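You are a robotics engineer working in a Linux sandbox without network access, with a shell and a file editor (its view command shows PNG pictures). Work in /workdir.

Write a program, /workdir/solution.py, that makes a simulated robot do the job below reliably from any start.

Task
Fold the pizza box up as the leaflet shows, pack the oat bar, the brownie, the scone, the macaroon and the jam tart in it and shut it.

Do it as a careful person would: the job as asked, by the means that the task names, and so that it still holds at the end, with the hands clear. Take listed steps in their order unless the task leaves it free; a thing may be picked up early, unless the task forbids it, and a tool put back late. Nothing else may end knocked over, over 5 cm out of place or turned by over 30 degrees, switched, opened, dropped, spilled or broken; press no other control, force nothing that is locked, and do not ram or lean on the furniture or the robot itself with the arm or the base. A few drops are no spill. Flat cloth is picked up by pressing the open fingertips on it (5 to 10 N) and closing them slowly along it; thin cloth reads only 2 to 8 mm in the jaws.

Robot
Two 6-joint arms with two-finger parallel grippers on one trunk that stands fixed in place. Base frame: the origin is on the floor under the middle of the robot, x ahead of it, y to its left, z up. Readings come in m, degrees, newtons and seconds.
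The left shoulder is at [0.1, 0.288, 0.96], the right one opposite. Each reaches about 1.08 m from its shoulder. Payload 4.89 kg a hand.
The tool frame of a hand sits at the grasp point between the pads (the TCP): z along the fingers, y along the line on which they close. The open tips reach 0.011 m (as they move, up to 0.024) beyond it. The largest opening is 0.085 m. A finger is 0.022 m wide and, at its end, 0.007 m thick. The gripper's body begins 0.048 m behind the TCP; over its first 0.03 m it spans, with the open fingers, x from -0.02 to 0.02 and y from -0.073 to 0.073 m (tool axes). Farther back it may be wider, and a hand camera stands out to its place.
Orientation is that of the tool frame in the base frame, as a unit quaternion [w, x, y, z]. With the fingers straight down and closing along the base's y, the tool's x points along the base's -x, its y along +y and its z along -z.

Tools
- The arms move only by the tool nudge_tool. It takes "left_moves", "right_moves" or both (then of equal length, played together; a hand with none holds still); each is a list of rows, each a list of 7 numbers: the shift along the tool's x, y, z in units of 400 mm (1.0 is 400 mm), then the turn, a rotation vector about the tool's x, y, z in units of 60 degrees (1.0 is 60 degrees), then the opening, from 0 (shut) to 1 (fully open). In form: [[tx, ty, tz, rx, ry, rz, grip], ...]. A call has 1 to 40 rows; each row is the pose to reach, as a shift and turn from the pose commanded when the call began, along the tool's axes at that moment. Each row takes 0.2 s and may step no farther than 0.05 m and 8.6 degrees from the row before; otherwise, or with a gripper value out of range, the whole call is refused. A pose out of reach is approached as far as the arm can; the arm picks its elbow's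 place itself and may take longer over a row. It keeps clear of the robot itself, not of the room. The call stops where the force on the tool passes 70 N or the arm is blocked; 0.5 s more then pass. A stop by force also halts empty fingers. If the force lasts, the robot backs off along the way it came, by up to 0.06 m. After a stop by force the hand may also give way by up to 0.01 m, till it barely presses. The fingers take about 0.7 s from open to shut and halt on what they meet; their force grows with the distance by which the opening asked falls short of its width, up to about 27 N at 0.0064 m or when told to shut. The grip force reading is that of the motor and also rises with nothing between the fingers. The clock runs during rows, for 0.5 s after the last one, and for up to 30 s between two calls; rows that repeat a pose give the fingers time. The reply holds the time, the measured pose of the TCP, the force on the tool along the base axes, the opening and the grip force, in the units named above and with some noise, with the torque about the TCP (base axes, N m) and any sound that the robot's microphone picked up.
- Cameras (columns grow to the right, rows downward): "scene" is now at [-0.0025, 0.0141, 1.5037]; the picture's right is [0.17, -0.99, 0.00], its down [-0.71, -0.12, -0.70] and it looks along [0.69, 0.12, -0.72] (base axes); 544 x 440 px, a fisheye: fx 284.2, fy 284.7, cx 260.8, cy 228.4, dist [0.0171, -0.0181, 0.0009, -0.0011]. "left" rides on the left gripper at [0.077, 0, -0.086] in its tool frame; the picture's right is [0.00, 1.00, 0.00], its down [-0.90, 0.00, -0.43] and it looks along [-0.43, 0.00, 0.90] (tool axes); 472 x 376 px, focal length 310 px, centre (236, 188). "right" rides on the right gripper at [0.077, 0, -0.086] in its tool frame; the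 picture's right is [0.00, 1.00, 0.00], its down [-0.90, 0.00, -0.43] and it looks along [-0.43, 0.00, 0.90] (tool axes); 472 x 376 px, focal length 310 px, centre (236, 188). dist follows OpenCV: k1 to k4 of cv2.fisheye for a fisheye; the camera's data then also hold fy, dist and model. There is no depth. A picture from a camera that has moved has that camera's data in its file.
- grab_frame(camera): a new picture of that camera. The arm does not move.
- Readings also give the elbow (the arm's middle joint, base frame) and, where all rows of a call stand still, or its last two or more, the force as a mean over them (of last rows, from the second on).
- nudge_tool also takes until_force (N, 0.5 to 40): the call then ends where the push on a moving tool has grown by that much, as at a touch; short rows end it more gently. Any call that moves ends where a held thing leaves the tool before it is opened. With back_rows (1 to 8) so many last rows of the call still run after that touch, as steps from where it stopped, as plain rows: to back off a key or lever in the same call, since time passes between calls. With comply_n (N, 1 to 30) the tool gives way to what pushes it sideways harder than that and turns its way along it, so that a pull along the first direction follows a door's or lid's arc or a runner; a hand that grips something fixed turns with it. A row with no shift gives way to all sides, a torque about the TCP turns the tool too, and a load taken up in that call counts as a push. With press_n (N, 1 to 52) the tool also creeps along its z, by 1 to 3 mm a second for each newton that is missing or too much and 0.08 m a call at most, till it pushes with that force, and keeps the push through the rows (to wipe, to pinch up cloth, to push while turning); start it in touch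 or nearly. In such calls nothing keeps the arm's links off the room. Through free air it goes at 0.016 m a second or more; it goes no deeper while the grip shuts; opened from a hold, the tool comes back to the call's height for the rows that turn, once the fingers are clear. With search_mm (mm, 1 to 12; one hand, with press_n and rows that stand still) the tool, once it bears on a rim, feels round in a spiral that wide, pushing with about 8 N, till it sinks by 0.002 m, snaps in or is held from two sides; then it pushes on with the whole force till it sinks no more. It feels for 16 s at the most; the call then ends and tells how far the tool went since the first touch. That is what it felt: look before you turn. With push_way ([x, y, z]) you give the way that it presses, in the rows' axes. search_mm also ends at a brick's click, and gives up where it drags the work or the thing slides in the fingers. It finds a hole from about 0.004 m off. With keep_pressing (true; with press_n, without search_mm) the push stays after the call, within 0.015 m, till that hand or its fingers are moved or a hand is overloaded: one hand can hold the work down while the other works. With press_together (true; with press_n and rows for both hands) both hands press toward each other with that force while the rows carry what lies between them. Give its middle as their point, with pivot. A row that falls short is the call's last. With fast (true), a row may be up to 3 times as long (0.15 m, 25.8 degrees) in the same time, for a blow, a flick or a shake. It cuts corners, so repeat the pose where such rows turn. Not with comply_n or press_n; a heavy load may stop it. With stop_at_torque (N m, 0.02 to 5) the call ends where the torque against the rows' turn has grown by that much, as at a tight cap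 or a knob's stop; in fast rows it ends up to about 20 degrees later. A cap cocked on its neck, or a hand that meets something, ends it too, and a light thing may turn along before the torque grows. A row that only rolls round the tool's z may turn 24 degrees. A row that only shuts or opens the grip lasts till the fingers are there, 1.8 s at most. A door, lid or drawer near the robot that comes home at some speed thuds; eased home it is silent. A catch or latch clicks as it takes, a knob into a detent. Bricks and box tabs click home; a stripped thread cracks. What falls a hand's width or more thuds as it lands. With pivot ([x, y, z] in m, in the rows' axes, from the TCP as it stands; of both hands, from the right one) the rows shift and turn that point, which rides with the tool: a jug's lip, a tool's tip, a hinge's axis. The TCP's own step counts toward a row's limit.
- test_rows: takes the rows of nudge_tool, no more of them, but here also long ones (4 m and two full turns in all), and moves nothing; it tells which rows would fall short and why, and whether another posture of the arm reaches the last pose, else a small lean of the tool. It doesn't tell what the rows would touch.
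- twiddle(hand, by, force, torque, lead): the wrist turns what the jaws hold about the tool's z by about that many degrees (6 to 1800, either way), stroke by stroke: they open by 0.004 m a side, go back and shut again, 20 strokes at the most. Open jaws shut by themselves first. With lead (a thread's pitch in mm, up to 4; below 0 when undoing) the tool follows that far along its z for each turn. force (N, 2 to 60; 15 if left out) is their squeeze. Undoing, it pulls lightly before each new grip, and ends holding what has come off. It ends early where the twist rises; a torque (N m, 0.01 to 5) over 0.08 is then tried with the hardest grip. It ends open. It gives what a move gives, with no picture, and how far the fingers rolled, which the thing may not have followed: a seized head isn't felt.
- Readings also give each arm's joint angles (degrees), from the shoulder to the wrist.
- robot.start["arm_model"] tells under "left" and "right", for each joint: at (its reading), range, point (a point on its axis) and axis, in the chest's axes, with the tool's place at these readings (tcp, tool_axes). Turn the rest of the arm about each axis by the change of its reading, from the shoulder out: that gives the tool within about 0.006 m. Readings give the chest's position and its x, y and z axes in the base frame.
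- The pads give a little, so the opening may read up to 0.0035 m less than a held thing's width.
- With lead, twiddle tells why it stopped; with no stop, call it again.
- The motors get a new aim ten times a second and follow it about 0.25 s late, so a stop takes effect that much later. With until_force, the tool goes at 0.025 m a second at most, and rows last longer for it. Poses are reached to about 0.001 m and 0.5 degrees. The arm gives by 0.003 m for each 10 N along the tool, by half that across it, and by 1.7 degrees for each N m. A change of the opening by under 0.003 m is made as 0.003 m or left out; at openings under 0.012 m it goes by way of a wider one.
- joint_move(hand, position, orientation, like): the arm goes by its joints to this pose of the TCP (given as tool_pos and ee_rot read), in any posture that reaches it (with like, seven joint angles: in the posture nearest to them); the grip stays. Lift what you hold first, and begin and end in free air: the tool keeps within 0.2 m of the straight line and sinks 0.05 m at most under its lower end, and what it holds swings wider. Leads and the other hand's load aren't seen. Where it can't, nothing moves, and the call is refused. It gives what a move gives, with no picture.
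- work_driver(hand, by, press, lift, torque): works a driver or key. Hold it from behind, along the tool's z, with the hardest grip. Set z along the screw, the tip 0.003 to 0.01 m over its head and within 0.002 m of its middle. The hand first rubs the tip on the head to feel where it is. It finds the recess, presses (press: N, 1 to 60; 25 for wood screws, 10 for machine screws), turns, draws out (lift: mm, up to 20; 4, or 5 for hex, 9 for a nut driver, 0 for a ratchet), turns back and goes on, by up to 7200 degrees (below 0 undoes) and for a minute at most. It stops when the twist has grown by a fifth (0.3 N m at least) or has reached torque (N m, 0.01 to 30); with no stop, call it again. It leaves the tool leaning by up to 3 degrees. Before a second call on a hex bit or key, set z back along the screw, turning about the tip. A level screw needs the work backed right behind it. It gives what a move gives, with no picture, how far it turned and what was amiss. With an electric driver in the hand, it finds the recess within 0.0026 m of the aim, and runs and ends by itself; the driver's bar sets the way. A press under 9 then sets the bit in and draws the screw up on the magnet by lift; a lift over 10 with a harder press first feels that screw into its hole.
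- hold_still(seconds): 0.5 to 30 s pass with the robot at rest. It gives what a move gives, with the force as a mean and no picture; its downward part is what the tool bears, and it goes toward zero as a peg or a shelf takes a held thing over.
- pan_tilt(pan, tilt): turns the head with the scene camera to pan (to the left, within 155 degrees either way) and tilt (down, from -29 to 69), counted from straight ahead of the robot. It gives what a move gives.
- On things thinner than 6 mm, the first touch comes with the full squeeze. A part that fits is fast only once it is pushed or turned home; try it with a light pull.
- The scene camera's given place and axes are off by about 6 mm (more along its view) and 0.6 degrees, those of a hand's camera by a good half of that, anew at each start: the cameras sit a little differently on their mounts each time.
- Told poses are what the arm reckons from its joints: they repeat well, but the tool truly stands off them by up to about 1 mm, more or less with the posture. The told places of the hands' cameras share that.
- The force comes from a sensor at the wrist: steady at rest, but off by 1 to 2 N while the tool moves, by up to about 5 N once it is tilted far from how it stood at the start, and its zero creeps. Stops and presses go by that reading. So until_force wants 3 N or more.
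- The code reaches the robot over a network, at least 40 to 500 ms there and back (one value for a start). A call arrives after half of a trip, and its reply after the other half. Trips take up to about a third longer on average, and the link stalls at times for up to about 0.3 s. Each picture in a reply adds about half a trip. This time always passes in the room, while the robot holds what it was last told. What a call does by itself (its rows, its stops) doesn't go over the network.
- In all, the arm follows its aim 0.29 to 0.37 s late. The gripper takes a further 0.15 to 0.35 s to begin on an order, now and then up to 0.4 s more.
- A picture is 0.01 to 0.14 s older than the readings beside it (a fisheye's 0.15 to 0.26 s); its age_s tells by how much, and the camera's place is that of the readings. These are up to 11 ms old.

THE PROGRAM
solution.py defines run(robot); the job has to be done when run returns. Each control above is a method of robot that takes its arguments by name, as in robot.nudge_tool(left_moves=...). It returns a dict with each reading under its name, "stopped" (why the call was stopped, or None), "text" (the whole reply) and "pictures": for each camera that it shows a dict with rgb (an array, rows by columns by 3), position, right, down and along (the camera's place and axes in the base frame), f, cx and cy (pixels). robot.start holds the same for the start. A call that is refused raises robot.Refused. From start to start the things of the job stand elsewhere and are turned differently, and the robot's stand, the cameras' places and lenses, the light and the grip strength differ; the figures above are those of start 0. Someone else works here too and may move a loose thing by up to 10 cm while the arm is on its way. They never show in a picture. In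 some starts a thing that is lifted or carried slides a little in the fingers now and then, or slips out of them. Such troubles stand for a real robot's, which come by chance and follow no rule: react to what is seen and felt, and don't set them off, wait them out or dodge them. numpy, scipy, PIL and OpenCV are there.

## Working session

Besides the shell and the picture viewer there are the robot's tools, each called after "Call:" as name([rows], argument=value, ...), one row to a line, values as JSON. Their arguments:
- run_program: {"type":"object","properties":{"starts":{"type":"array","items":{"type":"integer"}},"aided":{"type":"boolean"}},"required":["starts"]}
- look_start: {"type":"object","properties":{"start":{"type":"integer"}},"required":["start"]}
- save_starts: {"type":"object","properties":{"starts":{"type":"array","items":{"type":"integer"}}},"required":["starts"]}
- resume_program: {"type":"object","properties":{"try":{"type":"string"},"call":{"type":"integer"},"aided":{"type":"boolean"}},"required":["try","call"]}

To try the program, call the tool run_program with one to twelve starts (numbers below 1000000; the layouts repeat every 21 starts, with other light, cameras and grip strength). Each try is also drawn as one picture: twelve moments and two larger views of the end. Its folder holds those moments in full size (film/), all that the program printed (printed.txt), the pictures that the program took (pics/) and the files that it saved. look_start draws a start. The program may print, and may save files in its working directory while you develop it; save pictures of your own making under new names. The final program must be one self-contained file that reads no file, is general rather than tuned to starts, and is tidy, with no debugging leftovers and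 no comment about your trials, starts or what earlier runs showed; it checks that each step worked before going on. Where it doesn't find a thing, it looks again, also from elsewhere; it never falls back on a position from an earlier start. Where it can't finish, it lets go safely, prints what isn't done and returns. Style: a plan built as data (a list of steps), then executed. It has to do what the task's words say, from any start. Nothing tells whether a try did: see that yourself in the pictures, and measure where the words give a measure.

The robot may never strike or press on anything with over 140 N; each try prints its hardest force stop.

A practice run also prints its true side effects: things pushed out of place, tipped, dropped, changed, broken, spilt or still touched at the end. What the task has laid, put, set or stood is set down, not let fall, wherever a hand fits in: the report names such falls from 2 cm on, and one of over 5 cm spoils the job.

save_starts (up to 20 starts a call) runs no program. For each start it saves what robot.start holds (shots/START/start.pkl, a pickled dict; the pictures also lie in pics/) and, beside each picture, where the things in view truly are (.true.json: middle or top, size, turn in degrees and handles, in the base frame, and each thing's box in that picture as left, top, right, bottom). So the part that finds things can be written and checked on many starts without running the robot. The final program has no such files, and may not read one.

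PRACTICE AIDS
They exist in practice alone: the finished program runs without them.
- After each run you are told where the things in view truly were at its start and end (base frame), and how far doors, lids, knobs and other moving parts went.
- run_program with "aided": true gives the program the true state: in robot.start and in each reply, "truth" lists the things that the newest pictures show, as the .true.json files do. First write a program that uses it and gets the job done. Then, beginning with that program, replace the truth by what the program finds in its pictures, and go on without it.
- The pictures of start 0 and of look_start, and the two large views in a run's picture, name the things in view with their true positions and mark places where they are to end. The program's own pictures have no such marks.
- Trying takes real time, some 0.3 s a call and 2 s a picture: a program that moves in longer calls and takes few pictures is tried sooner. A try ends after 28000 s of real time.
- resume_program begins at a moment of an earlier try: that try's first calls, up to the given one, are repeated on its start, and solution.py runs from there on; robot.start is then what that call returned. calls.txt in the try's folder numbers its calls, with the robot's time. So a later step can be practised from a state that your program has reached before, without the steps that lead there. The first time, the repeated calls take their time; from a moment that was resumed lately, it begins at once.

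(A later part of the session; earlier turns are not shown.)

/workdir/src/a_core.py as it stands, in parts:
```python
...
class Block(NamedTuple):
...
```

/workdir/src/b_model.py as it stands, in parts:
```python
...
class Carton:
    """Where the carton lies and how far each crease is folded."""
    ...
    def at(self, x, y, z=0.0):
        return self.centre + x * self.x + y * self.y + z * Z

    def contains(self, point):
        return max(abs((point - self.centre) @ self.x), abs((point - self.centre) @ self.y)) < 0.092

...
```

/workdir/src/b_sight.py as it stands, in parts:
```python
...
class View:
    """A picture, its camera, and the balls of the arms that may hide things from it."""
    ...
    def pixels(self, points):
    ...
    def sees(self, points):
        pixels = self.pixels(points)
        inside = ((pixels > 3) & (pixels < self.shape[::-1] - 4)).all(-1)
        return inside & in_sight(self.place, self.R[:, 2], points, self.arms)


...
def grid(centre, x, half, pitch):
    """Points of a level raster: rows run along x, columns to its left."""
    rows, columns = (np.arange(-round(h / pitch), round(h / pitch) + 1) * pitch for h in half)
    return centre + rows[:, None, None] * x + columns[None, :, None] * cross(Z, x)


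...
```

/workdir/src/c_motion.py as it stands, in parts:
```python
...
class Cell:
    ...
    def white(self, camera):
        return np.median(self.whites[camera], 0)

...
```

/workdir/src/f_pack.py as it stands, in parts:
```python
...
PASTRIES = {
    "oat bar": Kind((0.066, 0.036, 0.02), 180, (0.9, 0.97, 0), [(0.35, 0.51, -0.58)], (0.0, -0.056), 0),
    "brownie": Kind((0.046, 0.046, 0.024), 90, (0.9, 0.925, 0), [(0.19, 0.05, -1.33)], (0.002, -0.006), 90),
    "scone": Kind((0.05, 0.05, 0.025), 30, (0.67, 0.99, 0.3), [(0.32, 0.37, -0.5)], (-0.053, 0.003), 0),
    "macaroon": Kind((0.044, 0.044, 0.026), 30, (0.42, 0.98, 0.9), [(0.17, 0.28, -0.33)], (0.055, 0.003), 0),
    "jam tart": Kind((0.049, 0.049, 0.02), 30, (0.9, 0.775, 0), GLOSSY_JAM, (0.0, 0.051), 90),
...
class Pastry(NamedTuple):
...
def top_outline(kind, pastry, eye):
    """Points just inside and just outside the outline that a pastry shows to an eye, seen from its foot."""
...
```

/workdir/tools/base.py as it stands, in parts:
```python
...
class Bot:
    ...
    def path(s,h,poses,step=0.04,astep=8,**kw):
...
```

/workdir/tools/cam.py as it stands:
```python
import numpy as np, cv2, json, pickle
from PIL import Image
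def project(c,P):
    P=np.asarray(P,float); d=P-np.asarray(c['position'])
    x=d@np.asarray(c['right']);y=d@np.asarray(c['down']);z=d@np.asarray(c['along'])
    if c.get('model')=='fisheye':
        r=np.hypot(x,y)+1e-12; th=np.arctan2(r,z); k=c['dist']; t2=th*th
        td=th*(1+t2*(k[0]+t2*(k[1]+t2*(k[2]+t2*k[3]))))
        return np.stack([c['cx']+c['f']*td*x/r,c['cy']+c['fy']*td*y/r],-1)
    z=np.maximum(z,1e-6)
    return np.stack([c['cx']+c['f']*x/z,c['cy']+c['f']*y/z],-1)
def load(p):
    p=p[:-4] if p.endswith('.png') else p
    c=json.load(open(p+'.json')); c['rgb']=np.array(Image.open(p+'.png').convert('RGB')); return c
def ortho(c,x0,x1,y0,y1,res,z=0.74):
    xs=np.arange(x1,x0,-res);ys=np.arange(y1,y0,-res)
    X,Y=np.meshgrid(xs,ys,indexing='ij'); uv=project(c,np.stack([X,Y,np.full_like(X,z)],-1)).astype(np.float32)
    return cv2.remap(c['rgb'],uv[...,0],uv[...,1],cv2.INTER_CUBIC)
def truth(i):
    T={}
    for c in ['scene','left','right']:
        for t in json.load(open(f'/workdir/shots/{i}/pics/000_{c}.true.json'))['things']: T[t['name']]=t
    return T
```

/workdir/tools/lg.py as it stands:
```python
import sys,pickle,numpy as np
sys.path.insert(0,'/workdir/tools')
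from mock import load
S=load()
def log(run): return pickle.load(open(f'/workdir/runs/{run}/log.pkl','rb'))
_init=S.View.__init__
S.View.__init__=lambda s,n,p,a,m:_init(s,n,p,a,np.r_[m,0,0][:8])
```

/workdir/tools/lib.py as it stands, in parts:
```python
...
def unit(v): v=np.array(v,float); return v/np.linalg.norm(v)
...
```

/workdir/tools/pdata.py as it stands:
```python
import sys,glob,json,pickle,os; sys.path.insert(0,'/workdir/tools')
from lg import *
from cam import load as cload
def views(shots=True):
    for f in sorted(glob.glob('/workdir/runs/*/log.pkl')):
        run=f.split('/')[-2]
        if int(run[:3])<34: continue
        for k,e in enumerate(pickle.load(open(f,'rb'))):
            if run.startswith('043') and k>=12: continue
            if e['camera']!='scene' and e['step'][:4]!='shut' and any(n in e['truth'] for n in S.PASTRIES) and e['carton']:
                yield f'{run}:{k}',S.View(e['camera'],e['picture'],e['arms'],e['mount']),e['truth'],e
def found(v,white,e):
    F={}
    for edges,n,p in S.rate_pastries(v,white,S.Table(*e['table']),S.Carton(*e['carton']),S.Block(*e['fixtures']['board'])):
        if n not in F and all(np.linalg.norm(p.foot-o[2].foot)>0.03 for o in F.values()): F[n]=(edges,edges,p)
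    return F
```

```bash
cd /workdir && sed -n '/== pack the brownie/,/== pack the scone/p' runs/049_start5/trace.txt | grep -v hold_still | cut -c1-210; cat tools/show.py; python3 - <<'EOF'
import sys; sys.path.insert(0,'/workdir/tools')
from lg import *
for i,e in enumerate(log('049_start5')):
    t=e['truth'].get('brownie')
    if t and 'brownie' in e['step']: print(i,e['t'],t['centre'],t['foot_top_z'],t['yaw'],t.get('size'),{k:v for k,v in t.items() if k not in('centre','foot_top_z','yaw','size','name','box')})
EOF
```

```text
== pack the brownie
33 82.5 left join<travel<seek<griptest n22  p[0.8222, 0.456, 0.9518] F[0.4, 0.0, 0.8] w0.0851 g0.1 oF[-0.0, -0.0, 0.0]  
35  grab_frame _view<spot_pastries<seek<griptest
     spot 8 {'scone': [1.0, 0.0, -0.0], 'oat bar': [-0.0, 1.0, -0.0], 'macaroon': [0.0, -0.0, -0.0], 'jam tart': [0.0, 1.0, -0.0]} missed ['brownie']
36 88.9 left join<travel<seek<griptest n12  p[0.7746, 0.041, 0.9507] F[-0.3, 0.5, 0.7] w0.0851 g0.0 oF[-0.0, -0.0, -0.0]  
38  grab_frame _view<spot_pastries<seek<griptest
     spot 9 {} missed ['oat bar', 'brownie', 'scone', 'macaroon', 'jam tart']
39 100.2 left join<travel<seek<griptest n40  p[0.7399, 0.4336, 0.9513] F[-0.1, 0.2, 0.5] w0.0851 g0.1 oF[-0.0, 0.0, -0.0]  
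40 101.8 left join<travel<seek<griptest n3  p[0.7368, 0.4624, 0.9514] F[0.7, -0.5, 1.3] w0.0851 g0.1 oF[-0.0, -0.0, -0.0]  
42  grab_frame _view<spot_pastries<seek<griptest
     spot 10 {'scone': [0.0, -0.0, -0.0], 'oat bar': [0.0, 1.0, -0.0], 'macaroon': [0.0, 0.0, -0.0], 'brownie': [0.0, -1.0, -0.0]} missed ['jam tart']
43 112.0 left join<travel<alone<griptest n32  p[0.8368, 0.3871, 0.8532] F[-0.7, -0.1, 0.4] w0.0642 g0.1 oF[-0.0, 0.0, -0.0]  
44 114.7 left griptest n8  p[0.8367, 0.3873, 0.7734] F[0.3, -0.3, 0.6] w0.0642 g0.0 oF[-0.0, -0.0, -0.0]  
45 116.9 left grip<griptest n3  p[0.8367, 0.3874, 0.7735] F[0.6, -0.3, 0.4] w0.0483 g0.2 oF[-0.0, -0.0, -0.0]  
46 118.5 left grip<griptest n3  p[0.8367, 0.3874, 0.7739] F[0.2, -0.2, 1.2] w0.0433 g1.0 oF[-0.0, -0.0, -0.0]  
47 120.5 left grip<griptest n3  p[0.8367, 0.3874, 0.7735] F[0.7, 0.2, 2.1] w0.041 g2.7 oF[-0.0, 0.0, -0.0]  
51 128.2 left griptest n13  p[0.8364, 0.387, 0.7847] F[-0.3, 0.5, -0.5] w0.0407 g2.4 oF[-0.0, -0.0, -0.0]  
56  grab_frame _view<probe<griptest
57 135.8 left griptest n3  p[0.837, 0.3873, 0.7732] F[-0.3, 0.6, 0.3] w0.041 g2.6 oF[-0.0, -0.0, 0.0]  
58 137.8 left grip<griptest n3  p[0.837, 0.3873, 0.7733] F[-0.3, 0.7, 0.6] w0.0638 g0.0 oF[-0.0, -0.0, -0.0]  
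59 139.6 left griptest n4  p[0.8366, 0.3873, 0.8529] F[0.8, 0.3, -0.2] w0.0638 g0.1 oF[-0.0, -0.0, -0.0]  
60 143.1 left join<travel<seek<griptest n12  p[0.8246, 0.3873, 0.951] F[1.0, 0.0, -1.0] w0.0851 g0.0 oF[-0.0, -0.0, -0.0]  
62  grab_frame _view<spot_pastries<seek<griptest
     spot 12 {'oat bar': [1.0, 0.0, -0.0], 'macaroon': [1.0, 0.0, -0.0], 'scone': [1.0, 0.0, -0.0], 'jam tart': [0.0, 1.0, -0.0]} missed ['brownie']
63 147.4 left join<travel<seek<griptest n3  p[0.7829, 0.345, 0.9388] F[0.0, 0.1, 1.4] w0.0851 g0.0 oF[-0.0, -0.0, -0.0]  
65  grab_frame _view<spot_pastries<seek<griptest
     spot 13 {'oat bar': [-0.0, 0.0, -0.0], 'scone': [1.0, 2.0, -0.0], 'macaroon': [-0.0, 0.0, -0.0], 'jam tart': [-0.0, 1.0, -0.0], 'brownie': [2.0, 0.0, -0.0]} missed []
66 153.4 left join<travel<alone<griptest n12  p[0.838, 0.3874, 0.8531] F[-0.7, -0.1, 0.6] w0.0642 g0.1 oF[-0.0, -0.0, -1.0]  
67 156.0 left griptest n8  p[0.8384, 0.3877, 0.7733] F[-0.1, -0.2, 0.5] w0.0642 g0.0 oF[-0.0, -0.0, -0.0]  
68 158.1 left grip<griptest n3  p[0.8383, 0.3877, 0.7733] F[0.0, 0.0, 0.6] w0.0464 g0.4 oF[-0.0, -0.0, -0.0]  
69 159.8 left grip<griptest n3  p[0.8384, 0.3877, 0.7737] F[-0.1, -0.2, 2.0] w0.0422 g1.6 oF[-0.0, -0.0, -0.0]  
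70 161.9 left grip<griptest n3  p[0.8384, 0.3877, 0.7736] F[-0.2, -0.7, 3.1] w0.0399 g2.8 oF[-0.0, -0.0, -0.0]  
74 169.5 left griptest n13  p[0.8383, 0.3879, 0.7849] F[-0.7, 0.1, -0.2] w0.0399 g2.9 oF[-0.0, -0.0, -0.0]  
79  grab_frame _view<probe<griptest
80 177.1 left griptest n3  p[0.8385, 0.3879, 0.7735] F[-0.1, 0.1, 1.2] w0.0399 g2.5 oF[-0.0, -0.0, -0.0]  
81 179.1 left grip<griptest n3  p[0.8385, 0.3879, 0.7735] F[0.5, -0.1, 0.1] w0.0638 g0.0 oF[-0.0, -0.0, -0.0]  
82 181.0 left griptest n4  p[0.8383, 0.388, 0.8529] F[-0.6, -0.3, -0.7] w0.0638 g0.1 oF[-0.0, -0.0, -0.0]  
83 184.5 left join<travel<seek<griptest n12  p[0.8256, 0.3879, 0.9516] F[0.3, -0.5, 0.0] w0.0847 g0.0 oF[-0.0, -0.0, -0.0]  
85  grab_frame _view<spot_pastries<seek<griptest
     spot 15 {'oat bar': [1.0, 0.0, -0.0], 'macaroon': [0.0, -1.0, -0.0], 'scone': [1.0, 1.0, -0.0], 'jam tart': [0.0, 1.0, -0.0], 'brownie': [-9.0, -10.0, -0.0]} missed []
86 190.3 left join<travel<alone<griptest n11  p[0.8286, 0.3775, 0.8532] F[-0.5, 0.0, 1.0] w0.0638 g0.1 oF[-0.0, -0.0, -0.0]  
87 193.0 left griptest n8  p[0.8311, 0.38, 0.7806] F[3.3, 2.2, 13.2] w0.0669 g5.9 oF[-0.0, -0.0, -1.0]  
88 199.4 left grip<griptest n3  p[0.8289, 0.3777, 0.7776] F[-1.1, 0.2, 10.2] w0.049 g6.0 oF[-0.0, -0.0, -0.0]  
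89 205.8 left grip<griptest n3  p[0.8286, 0.3774, 0.7766] F[-1.2, -0.2, 9.4] w0.0456 g5.1 oF[-0.0, -0.0, -1.0]  
90 212.4 left grip<griptest n3  p[0.8286, 0.3775, 0.7759] F[1.0, 0.3, 6.4] w0.0429 g2.7 oF[-0.0, -0.0, -0.0]  
94 218.4 left griptest n13  p[0.8321, 0.3816, 0.7881] F[-0.7, 0.0, 1.8] w0.0395 g0.0 oF[-1.0, -0.0, -0.0] stopped in row 3 (left hand): the held thing left the tool; the commanded pose is now the measured one 
95 222.1 left griptest n13  p[0.8283, 0.3781, 0.7855] F[-0.6, -1.9, 3.7] w0.0403 g0.0 oF[-0.0, -0.0, -0.0]  
100  grab_frame _view<probe<griptest
101 229.6 left griptest n3  p[0.8298, 0.3789, 0.7759] F[1.7, 2.0, 8.9] w0.0429 g4.3 oF[-1.0, -0.0, -0.0]  
102 232.9 left grip<griptest n3  p[0.8293, 0.3786, 0.7766] F[-0.5, -1.1, 2.5] w0.0665 g0.4 oF[-1.0, 0.0, -0.0]  
103 234.7 left griptest n4  p[0.8284, 0.3785, 0.8523] F[0.0, -0.1, -0.7] w0.0638 g0.1 oF[-1.0, 0.0, -0.0]  
104 237.9 left join<travel<seek<griptest n11  p[0.8163, 0.379, 0.9507] F[0.7, 0.2, 0.7] w0.0847 g0.0 oF[-1.0, 0.0, -0.0]  
106  grab_frame _view<spot_pastries<seek<griptest
     spot 17 {'oat bar': [1.0, 1.0, -0.0], 'macaroon': [1.0, 0.0, -0.0], 'scone': [1.0, 1.0, -0.0], 'jam tart': [0.0, 1.0, -0.0]} missed ['brownie']
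107 242.4 left join<travel<seek<griptest n3  p[0.7744, 0.3371, 0.9382] F[1.1, -0.6, 1.3] w0.0847 g0.1 oF[-1.0, 0.0, -0.0]  
109  grab_frame _view<spot_pastries<seek<griptest
     spot 18 {'oat bar': [0.0, -1.0, -0.0], 'scone': [1.0, 1.0, -0.0], 'macaroon': [-1.0, -1.0, -0.0], 'brownie': [-1.0, -1.0, 2.0], 'jam tart': [-0.0, 1.0, -0.0]} missed []
110 248.7 left join<travel<alone<griptest n12  p[0.8388, 0.3873, 0.8529] F[-0.3, -0.7, 0.2] w0.0638 g0.0 oF[-0.0, 0.0, -0.0]  
111 251.3 left griptest n8  p[0.8387, 0.3872, 0.7726] F[-0.3, 0.3, 0.9] w0.0638 g0.2 oF[-1.0, 0.0, -0.0]  
112 253.4 left grip<griptest n3  p[0.8388, 0.3874, 0.7734] F[-0.1, 0.4, 1.8] w0.0433 g1.6 oF[-0.0, 0.0, -0.0]  
113 255.2 left grip<griptest n3  p[0.8388, 0.3873, 0.7735] F[-0.9, -0.5, 1.7] w0.0479 g2.0 oF[-0.0, 0.0, -0.0] stopped in row 3 (left hand): the held thing left the tool; the commanded pose is now the measured 
114 256.8 left grip<griptest n3  p[0.8388, 0.3874, 0.7738] F[0.0, 0.1, 2.0] w0.0422 g2.1 oF[-1.0, 0.0, -0.0]  
115 259.0 left grip<griptest n3  p[0.8384, 0.3875, 0.7726] F[-0.1, -0.2, 1.1] w0.0388 g2.3 oF[-1.0, -0.0, -0.0] stopped in row 3 (left hand): the held thing left the tool; the commanded pose is now the measured
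116 260.6 left grip<griptest n3  p[0.8384, 0.3876, 0.7727] F[0.0, 0.2, 1.7] w0.0384 g1.9 oF[-1.0, 0.0, -0.0]  
120 268.4 left griptest n13  p[0.8391, 0.3876, 0.7854] F[-0.4, -0.7, -0.1] w0.0384 g1.6 oF[-1.0, 0.0, -0.0]  
125  grab_frame _view<probe<griptest
126 276.1 left griptest n3  p[0.8394, 0.3876, 0.7731] F[-0.9, -0.1, 0.6] w0.0384 g1.7 oF[-1.0, 0.0, -0.0]  
127 278.2 left grip<griptest n3  p[0.8394, 0.3876, 0.7732] F[-0.9, 0.1, 1.0] w0.0642 g0.0 oF[-1.0, -0.0, -0.0]  
128 280.1 left griptest n4  p[0.839, 0.3876, 0.8534] F[0.0, -0.6, -0.4] w0.0642 g0.1 oF[-0.0, 0.0, -1.0]  
129 283.3 left join<travel<seek<griptest n11  p[0.8264, 0.3883, 0.9516] F[-0.4, -0.1, 0.2] w0.0851 g0.0 oF[-1.0, 0.0, -0.0]  
131  grab_frame _view<spot_pastries<seek<griptest
     spot 20 {'oat bar': [1.0, 0.0, -0.0], 'macaroon': [1.0, -1.0, -0.0], 'scone': [1.0, 1.0, -0.0], 'jam tart': [0.0, 1.0, -0.0]} missed ['brownie']
132 287.9 left join<travel<seek<griptest n3  p[0.7853, 0.3456, 0.9394] F[0.4, -0.3, 1.1] w0.0851 g0.1 oF[-1.0, -0.0, -0.0]  
134  grab_frame _view<spot_pastries<seek<griptest
     spot 21 {'oat bar': [-0.0, 1.0, -0.0], 'scone': [1.0, 2.0, -0.0], 'macaroon': [-1.0, -1.0, -0.0], 'brownie': [0.0, 1.0, 2.0], 'jam tart': [-0.0, 1.0, -0.0]} missed []
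== pack the scone
"""show.py RUN out.png cols scale i j k ... : montage of logged views"""
import sys; sys.path.insert(0,'/workdir/tools')
import pickle,numpy as np
from PIL import Image,ImageDraw
run,out,cols,sc=sys.argv[1:5]; cols=int(cols); sc=float(sc); L=pickle.load(open(f'/workdir/runs/{run}/log.pkl','rb'))
ims=[]
for k in map(int,sys.argv[5:]):
    im=Image.fromarray(np.asarray(L[k]['picture']['rgb'],np.uint8)); im=im.resize((int(im.width*sc),int(im.height*sc)),Image.LANCZOS)
    ImageDraw.Draw(im).text((3,3),f"{k} {L[k]['camera']} t{L[k]['t']}",fill=(255,255,0)); ims.append(im)
w=max(i.width for i in ims);h=max(i.height for i in ims); W=Image.new('RGB',(w*cols,h*((len(ims)+cols-1)//cols)))
for k,im in enumerate(ims): W.paste(im,(w*(k%cols),h*(k//cols)))
W.save(out)
8 84.0 [0.836, 0.389, 0.762] [0.75, 0.774] 48.0 [0.046, 0.046, 0.024] {'tilt': 0}
9 90.3 [0.836, 0.389, 0.762] [0.75, 0.774] 48.0 [0.046, 0.046, 0.024] {'tilt': 0}
10 103.3 [0.836, 0.389, 0.762] [0.75, 0.774] 48.0 [0.046, 0.046, 0.024] {'tilt': 0}
11 133.7 [0.835, 0.388, 0.774] [0.762, 0.786] 48.0 [0.046, 0.046, 0.024] {'tilt': 0}
12 144.5 [0.836, 0.388, 0.762] [0.75, 0.774] 48.0 [0.046, 0.046, 0.024] {'tilt': 0}
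13 148.8 [0.836, 0.388, 0.762] [0.75, 0.774] 48.0 [0.046, 0.046, 0.024] {'tilt': 0}
14 175.0 [0.837, 0.389, 0.773] [0.761, 0.785] 46.0 [0.046, 0.046, 0.024] {'tilt': 0}
15 185.9 [0.837, 0.389, 0.762] [0.75, 0.774] 46.0 [0.046, 0.046, 0.024] {'tilt': 0}
16 227.6 [0.836, 0.386, 0.759] [0.747, 0.771] 43.0 [0.046, 0.046, 0.024] {'tilt': 0}
17 239.4 [0.839, 0.389, 0.76] [0.748, 0.772] 43.0 [0.046, 0.046, 0.024] {'tilt': 0}
18 243.8 [0.839, 0.389, 0.76] [0.748, 0.772] 43.0 [0.046, 0.046, 0.024] {'tilt': 0}
19 273.9 [0.836, 0.385, 0.772] [0.76, 0.784] 45.0 [0.046, 0.046, 0.024] {'tilt': 0}
20 284.8 [0.836, 0.385, 0.76] [0.748, 0.772] 45.0 [0.046, 0.046, 0.024] {'tilt': 0}
21 289.4 [0.836, 0.385, 0.76] [0.748, 0.772] 45.0 [0.046, 0.046, 0.024] {'tilt': 0}
```

```bash
cd /workdir && python3 tools/p2.py 049_start5:8/bro 049_start5:10/bro 049_start5:12/bro 049_start5:13/bro 049_start5:15/bro 047_start2:17/mac 047_start4:17/mac 049_start5:8/jam 049_start5:8/sco 049_start5:8/mac; python3 tools/show.py 049_start5 view/b.png 3 1 8 12 15; python3 tools/p1.py
```

```text
551 views 0.53 s each
oat bar good 136 tot [0.4, 0.65, 0.73, 0.77, 0.83] edge [0.4, 0.65, 0.73, 0.77, 0.83] err [1.14, 2.13, 3.44] yaw [1.0, 2.0, 7.0] z>3 0
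    partial 4 [1.2, 1.87, 2.06] false 84 [('4_start10:37', 0.37, 0.37), ('4_start0:31', 0.34, 0.34), ('4_start20:51', 0.33, 0.33), ('4_start0:37', 0.33, 0.33)] miss 1 [('7_start3:18', 'pack')]
brownie good 117 tot [0.33, 0.39, 0.57, 0.64, 0.67] edge [0.33, 0.39, 0.57, 0.64, 0.67] err [1.39, 3.77, 14.63] yaw [1.0, 3.0, 9.0] z>3 0
    partial 9 [1.08, 1.61, 1.87] false 214 [('7_start4:9', 0.36, 0.36), ('9_start5:38', 0.32, 0.32), ('7_start5:44', 0.3, 0.3), ('2_start20:58', 0.3, 0.3)] miss 9 [('7_start4:9', 'pack'), ('7_start5:9', 'pack'), ('7_start5:16', 'pack'), ('9_start5:8', 'pack'), ('9_start5:31', 'pack'), ('9_start5:33', 'pack'), ('9_start5:35', 'pack'), ('9_start5:37', 'pack')]
scone good 106 tot [0.45, 0.53, 0.62, 0.7, 0.76] edge [0.45, 0.53, 0.62, 0.7, 0.76] err [1.35, 2.04, 3.59] yaw [0.0, 0.0, 0.0] z>3 0
    partial 7 [1.08, 2.21, 2.82] false 321 [('7_start4:53', 0.65, 0.65), ('7_start4:52', 0.51, 0.51), ('2_start20:52', 0.25, 0.25), ('2_start20:26', 0.25, 0.25)] miss 0 []
macaroon good 63 tot [0.32, 0.53, 0.6, 0.7, 0.71] edge [0.32, 0.53, 0.6, 0.7, 0.71] err [1.3, 2.35, 7.09] yaw [0.0, 0.0, 0.0] z>3 0
    partial 6 [1.16, 1.83, 1.83] false 395 [('2_start20:7', 0.37, 0.37), ('4_start20:7', 0.37, 0.37), ('4_start20:26', 0.35, 0.35), ('4_start0:15', 0.35, 0.35)] miss 44 [('7_start2:34', 'pack'), ('7_start2:35', 'pack'), ('7_start2:36', 'pack'), ('7_start2:38', 'pack'), ('7_start2:43', 'pack'), ('7_start2:48', 'pack'), ('7_start2:51', 'pack'), ('7_start2:56', 'pack')]
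jam tart good 65 tot [0.37, 0.52, 0.68, 0.8, 0.84] edge [0.37, 0.52, 0.68, 0.8, 0.84] err [0.83, 2.1, 3.03] yaw [0.0, 0.0, 0.0] z>3 0
    partial 13 [0.6, 1.22, 1.79] false 28 [('7_start5:19', 0.18, 0.18), ('7_start5:10', 0.18, 0.18), ('7_start4:52', 0.17, 0.17), ('2_start20:58', 0.16, 0.16)] miss 2 [('7_start4:52', 'pack'), ('7_start4:53', 'pack')]
oat bar low [('7_start5:71', 0.4, 1.6), ('9_start5:24', 0.57, 0.8), ('7_start2:38', 0.58, 1.6)] err [('7_start4:58', 0.72, 3.4, 1), ('7_start4:45', 0.71, 3.1, 1), ('7_start4:71', 0.72, 3.1, 1)]
brownie low [('7_start3:21', 0.33, 0.8), ('7_start3:20', 0.35, 4.1), ('7_start3:46', 0.35, 2.0)] err [('9_start5:17', 0.4, 14.6, 1), ('9_start5:15', 0.43, 13.9, 1), ('9_start5:12', 0.41, 12.2, 1)]
scone low [('7_start5:10', 0.45, 1.0), ('7_start2:10', 0.47, 1.6), ('7_start2:24', 0.48, 0.8)] err [('7_start3:10', 0.49, 3.6, 1), ('9_start5:35', 0.52, 3.4, 1), ('9_start5:33', 0.54, 2.8, 1)]
macaroon low [('2_start20:76', 0.32, 7.1), ('2_start20:69', 0.4, 0.9), ('2_start20:77', 0.45, 0.6)] err [('2_start20:76', 0.32, 7.1, 1), ('7_start3:10', 0.47, 3.3, 1), ('7_start4:9', 0.58, 2.5, 1)]
jam tart low [('2_start20:76', 0.37, 1.3), ('7_start3:17', 0.39, 0.7), ('7_start4:68', 0.41, 2.2)] err [('2_start10:43', 0.51, 3.0, 1), ('7_start4:39', 0.67, 3.0, 1), ('7_start4:17', 0.59, 2.7, 1)]
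```

View /workdir/view/b.png

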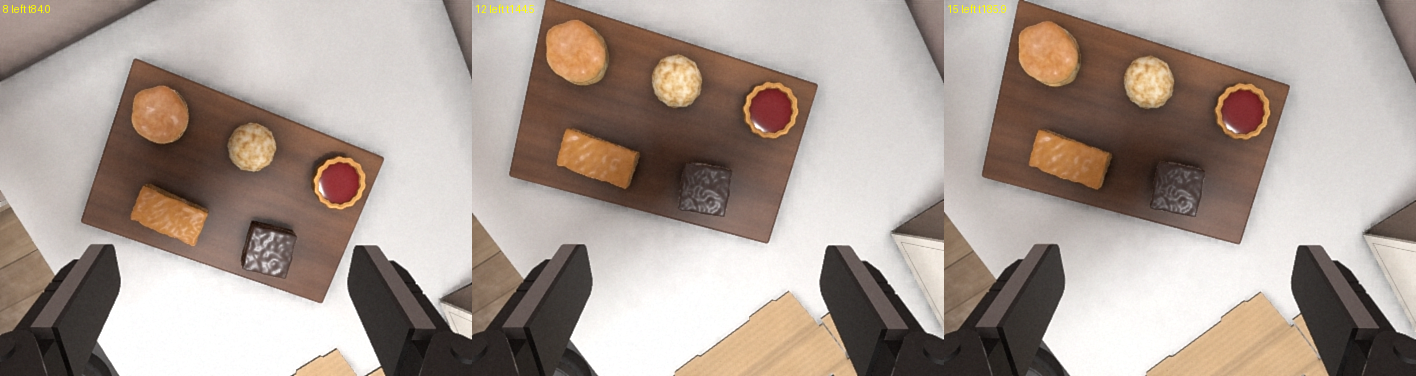

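```bash
cd /workdir && cat > /tmp/c.py <<'EOF'
import sys; sys.path.insert(0,'/workdir/tools')
from pdata import *
import collections
V=list(views()); W=collections.defaultdict(list)
for tag,v,T,e in V: W[tag.split(':')[0],v.name].append(v.white())
pickle.dump([(tag,e,np.median(W[tag.split(':')[0],v.name],0)) for tag,v,T,e in V],open('/tmp/V.pkl','wb'))
EOF
python3 /tmp/c.py; python3 tools/p2.py 047_start2:34/mac 047_start2:48/mac 2_start20:76/mac 2_start20:69/mac 2_start20:77/mac 7_start4:52/jam 7_start4:53/jam 2_start20:76/jam 7_start3:18/oat 7_start5:71/oat 7_start3:21/bro 7_start4:9/bro 7_start5:9/bro 9_start5:31/bro 7_start5:10/sco
```

```text
(no output)
```

View /workdir/view/a.png

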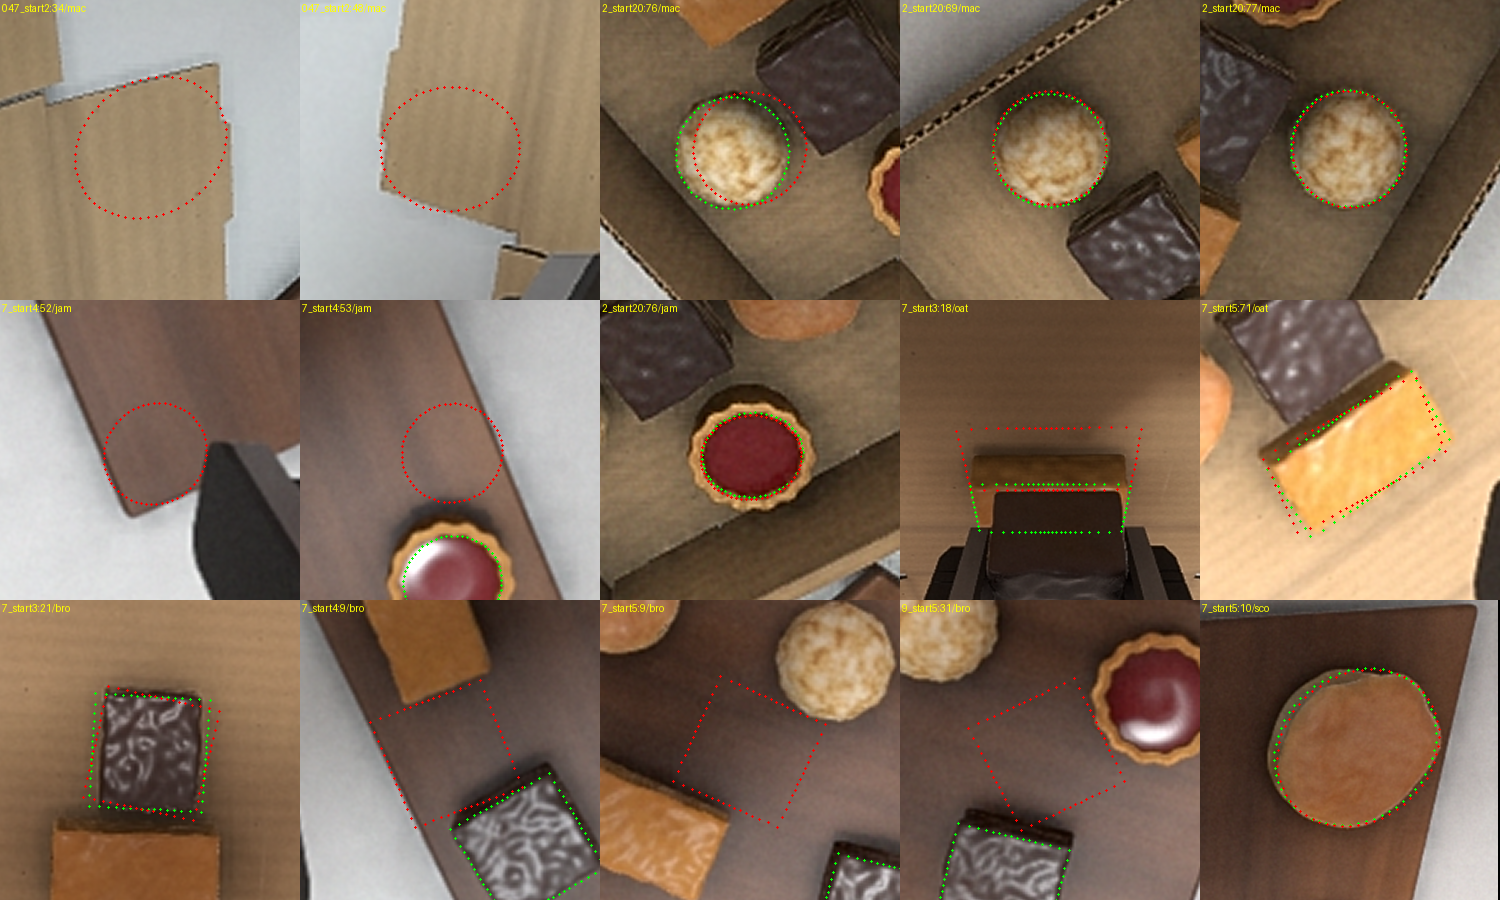

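```bash
cd /workdir && cat > tools/f1.py <<'EOF'
import sys; sys.path.insert(0,'/workdir/tools')
from lg import *
import cv2
V=pickle.load(open('/tmp/V.pkl','rb')); R=[]; rng=np.random.default_rng(0)
for tag,e,white in V:
    v=S.View(e['camera'],e['picture'],e['arms'],e['mount']); T=e['truth']; c=S.Carton(*e['carton']); b=S.Block(*e['fixtures']['board'])
    P={n:np.array([*T[n]['centre'][:2],T[n]['foot_top_z'][0]+0.9*S.PASTRIES[n].size[2]]) for n in S.PASTRIES if n in T and T[n]['foot_top_z'][0]<0.756}
    items=list(P.items())
    for n,p in (('card',c.at(*rng.uniform(-.06,.06,2),0.003)),('board',b.centre+b.R@(rng.uniform(-.7,.7,3)*b.half*[1,1,0])-0.008*S.Z)):
        if all(np.linalg.norm(p-q)>0.06 for q in P.values()) and e['step'][:4] in ('pack','find'): items.append((n,p))
    for n,p in items:
        g=S.grid(p,S.X,(0.03,0.03),0.001)
        if np.linalg.norm(p-v.place)>0.42 or not v.sees(g[::10,::10]).all(): continue
        R.append((n,tag,(v.at(v.pixels(g))+4)/(white+4),np.linalg.norm(p-v.place),S.unit(v.place-p)[2],c.contains(p)))
pickle.dump(R,open('/tmp/patches.pkl','wb')); print(len(R))
EOF
python3 tools/f1.py; cat > /tmp/f2.py <<'EOF'
import pickle,numpy as np,cv2
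from PIL import Image,ImageDraw
R=pickle.load(open('/tmp/patches.pkl','rb')); r=np.hypot(*np.mgrid[-30:31,-30:31]); core=r<13
F=[]
for n,tag,p,d,up,inbox in R:
    m=p[core].mean(0); L=np.log(p[...,2]).astype(np.float32); hp=cv2.GaussianBlur(L,(0,0),1)-cv2.GaussianBlur(L,(0,0),3)
    a,b=m[0]-m[1],m[1]-m[2]
    F.append((a,b,np.log(m[1]),np.abs(hp[core]).mean(),np.degrees(np.arctan2(b,a)),np.hypot(a,b),np.log(m[0]/m[1]),np.log(m[1]/m[2])))
F=np.array(F); N=np.array([x[0] for x in R]); cols={'oat bar':(255,128,0),'brownie':(0,0,0),'scone':(255,0,255),'macaroon':(0,160,0),'jam tart':(255,0,0),'card':(0,200,255),'board':(0,0,255)}
W=Image.new('RGB',(1500,500),'white'); d=ImageDraw.Draw(W)
for k,(i,j,ri,rj) in enumerate(((0,1,(-.05,.5),(-.1,.45)),(6,7,(0,1.1),(-.15,.8)),(2,3,(-2.2,.4),(0,.12)))):
    for f,n in zip(F,N):
        x=500*k+500*(f[i]-ri[0])/(ri[1]-ri[0]); y=500-500*(f[j]-rj[0])/(rj[1]-rj[0]); d.ellipse([x-2,y-2,x+2,y+2],fill=cols[n])
    d.rectangle([500*k,0,500*k+499,499],outline='grey')
W.save('/workdir/view/a.png')
for n in cols: print(n,(N==n).sum(),'\n',np.percentile(F[N==n],(1,50,99),axis=0).round(3))
EOF
python3 /tmp/f2.py
```

```text
651
oat bar 138 
 [[ 1.8200e-01  1.6800e-01 -9.1600e-01  1.6000e-02  3.9026e+01  2.6100e-01
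   2.0600e-01  3.1900e-01]
 [ 2.3800e-01  2.2500e-01 -5.0000e-01  4.8000e-02  4.3621e+01  3.2600e-01
   3.3400e-01  4.7000e-01]
 [ 3.1100e-01  3.4700e-01 -1.6900e-01  8.2000e-02  5.4033e+01  4.5500e-01
   4.2900e-01  6.9800e-01]]
brownie 123 
 [[ 3.1000e-02 -3.0000e-03 -1.6890e+00  2.0000e-02 -4.5190e+00  3.1000e-02
   6.0000e-02 -5.0000e-03]
 [ 4.3000e-02  6.0000e-03 -1.0770e+00  8.1000e-02  8.0260e+00  4.3000e-02
   1.1400e-01  1.7000e-02]
 [ 7.7000e-02  1.9000e-02 -5.9100e-01  1.2700e-01  1.5507e+01  7.9000e-02
   2.8600e-01  9.4000e-02]]
scone 86 
 [[ 1.9200e-01  1.2800e-01 -9.7200e-01  2.6000e-02  3.3013e+01  2.3200e-01
   2.6000e-01  2.7800e-01]
 [ 2.2200e-01  1.6500e-01 -5.9000e-01  3.5000e-02  3.6507e+01  2.7800e-01
   3.3300e-01  3.4000e-01]
 [ 2.8600e-01  2.4200e-01 -2.3100e-01  4.8000e-02  4.1335e+01  3.7500e-01
   4.0600e-01  4.1400e-01]]
macaroon 102 
 [[ 2.0000e-03  1.5100e-01 -5.8000e-01  4.9000e-02  4.9282e+01  1.6800e-01
   2.0000e-03  1.7700e-01]
 [ 1.2800e-01  1.9600e-01 -1.2500e-01  6.6000e-02  5.7265e+01  2.3500e-01
   1.4100e-01  2.6900e-01]
 [ 1.5200e-01  2.4500e-01  1.0000e-01  7.9000e-02  8.9445e+01  2.7700e-01
   2.1700e-01  3.2000e-01]]
jam tart 58 
 [[ 9.7000e-02 -2.4000e-02 -1.9090e+00  1.2000e-02 -1.2811e+01  9.9000e-02
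   1.1300e-01 -1.1100e-01]
 [ 3.1000e-01 -1.3000e-02 -1.5930e+00  2.3000e-02 -2.3360e+00  3.1000e-01
   9.3600e-01 -4.8000e-02]
 [ 4.3600e-01 -1.0000e-03 -2.0800e-01  1.2700e-01 -1.9300e-01  4.3700e-01
   1.2330e+00 -4.0000e-03]]
card 103 
 [[ 1.0100e-01  1.0100e-01 -9.8100e-01  6.0000e-03  4.3802e+01  1.4400e-01
   1.5700e-01  2.4300e-01]
 [ 1.2600e-01  1.4900e-01 -4.6000e-01  7.0000e-03  4.9896e+01  1.9600e-01
   1.8100e-01  2.7000e-01]
 [ 1.4900e-01  1.9000e-01 -1.8400e-01  1.0000e-02  5.3361e+01  2.4000e-01
   2.5700e-01  3.1300e-01]]
board 41 
 [[ 6.6000e-02  2.1000e-02 -1.5470e+00  4.0000e-03  1.7168e+01  7.0000e-02
   1.6700e-01  7.0000e-02]
 [ 1.0700e-01  4.8000e-02 -1.0040e+00  8.0000e-03  2.4671e+01  1.1700e-01
   2.8200e-01  1.6000e-01]
 [ 1.6700e-01  9.1000e-02 -6.5000e-01  3.5000e-02  2.9023e+01  1.8900e-01
   4.0300e-01  3.2200e-01]]
```

View /workdir/view/a.png

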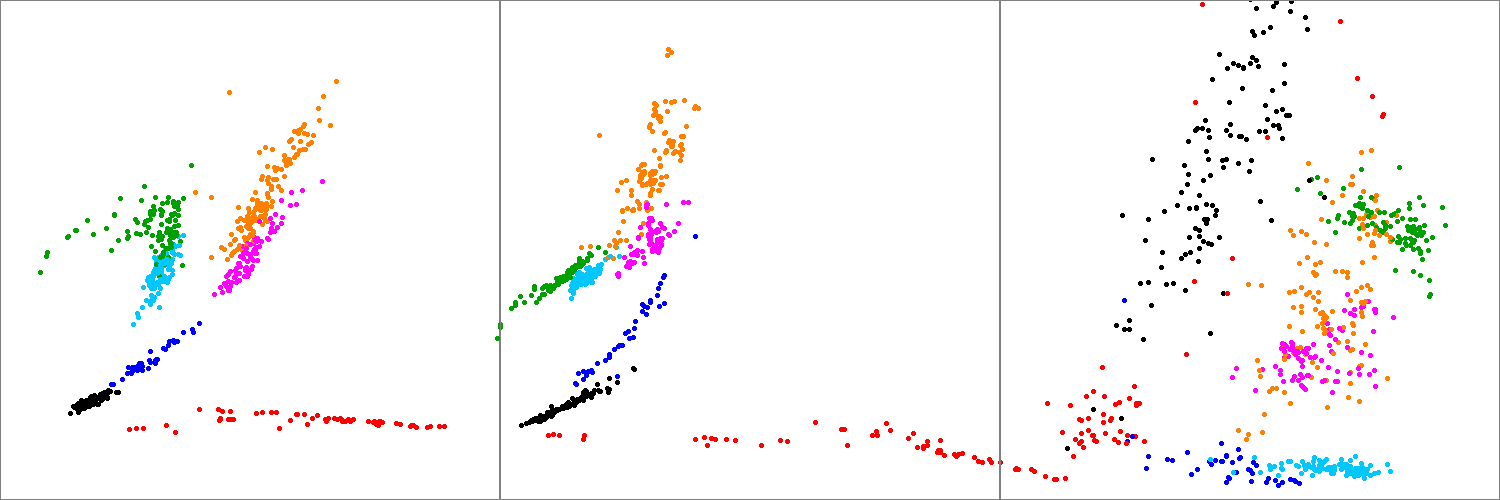

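```bash
cd /workdir && cat > /tmp/f3.py <<'EOF'
import sys; sys.path.insert(0,'/workdir/tools')
from lg import *
import cv2,collections
np.set_printoptions(suppress=True,linewidth=200)
V=pickle.load(open('/tmp/V.pkl','rb')); D=collections.defaultdict(list); rng=np.random.default_rng(0)
def looks(v,white):
    rgb=(v.rgb+4)/(white+4); blue=np.log(rgb[...,2])
    grain=cv2.GaussianBlur(np.minimum(np.abs(blue-cv2.medianBlur(blue,5)*0-cv2.GaussianBlur(blue,(0,0),2.5)),0.08),(0,0),2)
    r,g,b=cv2.split(cv2.GaussianBlur(rgb,(0,0),0.8))
    return np.dstack([np.degrees(np.arctan2(g-b,r-g)),np.hypot(g-b,r-g),g,grain]).astype(np.float32)
for tag,e,white in V[::2]:
    v=S.View(e['camera'],e['picture'],e['arms'],e['mount']); T=e['truth']; c=S.Carton(*e['carton']); b=S.Block(*e['fixtures']['board']); F=None
    P={n:S.Pastry(np.array([*T[n]['centre'][:2],T[n]['foot_top_z'][0]]),T[n]['yaw']) for n in S.PASTRIES if n in T and T[n]['foot_top_z'][0]<0.756}
    items=[(n,p) for n,p in P.items()]
    for n,p in (('card',c.at(*rng.uniform(-.06,.06,2),-0.015)),('board',b.centre+b.R@(rng.uniform(-.7,.7,3)*b.half*[1,1,0])-0.025*S.Z)):
        if all(np.linalg.norm(p-q.foot)>0.06 for q in P.values()) and e['step'][:4] in ('pack','find'): items.append((n,S.Pastry(p,0)))
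    for n,p in items:
        k=S.PASTRIES.get(n,S.PASTRIES['scone']); ring=S.top_outline(k,p,v.place)[0]; mid=ring.mean(0)
        if np.linalg.norm(p.foot-v.place)>0.42 or not v.sees(p.foot+ring*1.1).all(): continue
        F=looks(v,white) if F is None else F
        for part,s in (('core',0.55),('rim',0.95)):
            D[n,part].append(cv2.remap(F,v.pixels(p.foot+mid+(ring-mid)*s)[None].astype(np.float32),None,cv2.INTER_NEAREST)[0])
for k in sorted(D):
    q=np.percentile(np.vstack(D[k]),(3,15,50,85,97),axis=0); print(k,len(D[k]),'hue',q[:,0].round(0),'chroma',q[:,1].round(3),'g',q[:,2].round(2),'grain',q[:,3].round(3))
EOF
python3 /tmp/f3.py
```

```text
('board', 'core') 19 hue [19. 21. 24. 27. 29.] chroma [0.084 0.102 0.124 0.16  0.179] g [0.23 0.29 0.42 0.49 0.54] grain [0.006 0.007 0.011 0.017 0.028]
('board', 'rim') 19 hue [19. 21. 25. 27. 30.] chroma [0.084 0.102 0.125 0.157 0.185] g [0.23 0.3  0.41 0.49 0.55] grain [0.006 0.008 0.011 0.017 0.033]
('brownie', 'core') 65 hue [-15.  -1.   8.  14.  17.] chroma [0.024 0.032 0.045 0.063 0.078] g [0.18 0.23 0.33 0.47 0.61] grain [0.025 0.045 0.063 0.07  0.073]
('brownie', 'rim') 65 hue [-6.  4. 12. 20. 38.] chroma [0.028 0.037 0.052 0.071 0.1  ] g [0.17 0.22 0.31 0.43 0.56] grain [0.033 0.047 0.063 0.071 0.074]
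('card', 'core') 57 hue [43. 46. 50. 52. 53.] chroma [0.152 0.174 0.192 0.213 0.228] g [0.41 0.51 0.62 0.72 0.76] grain [0.008 0.01  0.012 0.015 0.02 ]
('card', 'rim') 57 hue [43. 46. 50. 52. 53.] chroma [0.154 0.174 0.192 0.213 0.228] g [0.41 0.51 0.62 0.72 0.76] grain [0.008 0.01  0.012 0.016 0.022]
('jam tart', 'core') 41 hue [-25.  -9.  -3.  -2.  -1.] chroma [0.037 0.142 0.316 0.376 0.409] g [0.15 0.17 0.21 0.65 1.09] grain [0.012 0.016 0.026 0.064 0.073]
('jam tart', 'rim') 41 hue [-12.  -3.  -1.   2.  10.] chroma [0.076 0.186 0.287 0.349 0.38 ] g [0.13 0.15 0.19 0.38 0.9 ] grain [0.032 0.042 0.057 0.072 0.076]
('macaroon', 'core') 54 hue [48. 52. 57. 64. 87.] chroma [0.148 0.188 0.236 0.281 0.316] g [0.53 0.64 0.83 0.99 1.05] grain [0.04  0.048 0.057 0.066 0.07 ]
('macaroon', 'rim') 54 hue [45. 49. 54. 58. 64.] chroma [0.137 0.175 0.212 0.253 0.282] g [0.39 0.51 0.67 0.83 0.96] grain [0.048 0.055 0.063 0.07  0.075]
('oat bar', 'core') 65 hue [38. 40. 43. 47. 49.] chroma [0.244 0.281 0.33  0.406 0.443] g [0.41 0.5  0.6  0.74 0.83] grain [0.023 0.034 0.048 0.062 0.068]
('oat bar', 'rim') 65 hue [39. 41. 44. 47. 49.] chroma [0.225 0.267 0.327 0.389 0.432] g [0.36 0.44 0.57 0.69 0.76] grain [0.03  0.042 0.057 0.069 0.074]
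('scone', 'core') 57 hue [32. 34. 36. 40. 42.] chroma [0.229 0.251 0.286 0.333 0.373] g [0.42 0.48 0.57 0.72 0.82] grain [0.019 0.026 0.037 0.052 0.061]
('scone', 'rim') 57 hue [34. 36. 40. 44. 48.] chroma [0.189 0.228 0.276 0.322 0.363] g [0.36 0.42 0.51 0.63 0.72] grain [0.027 0.035 0.05  0.063 0.07 ]
```

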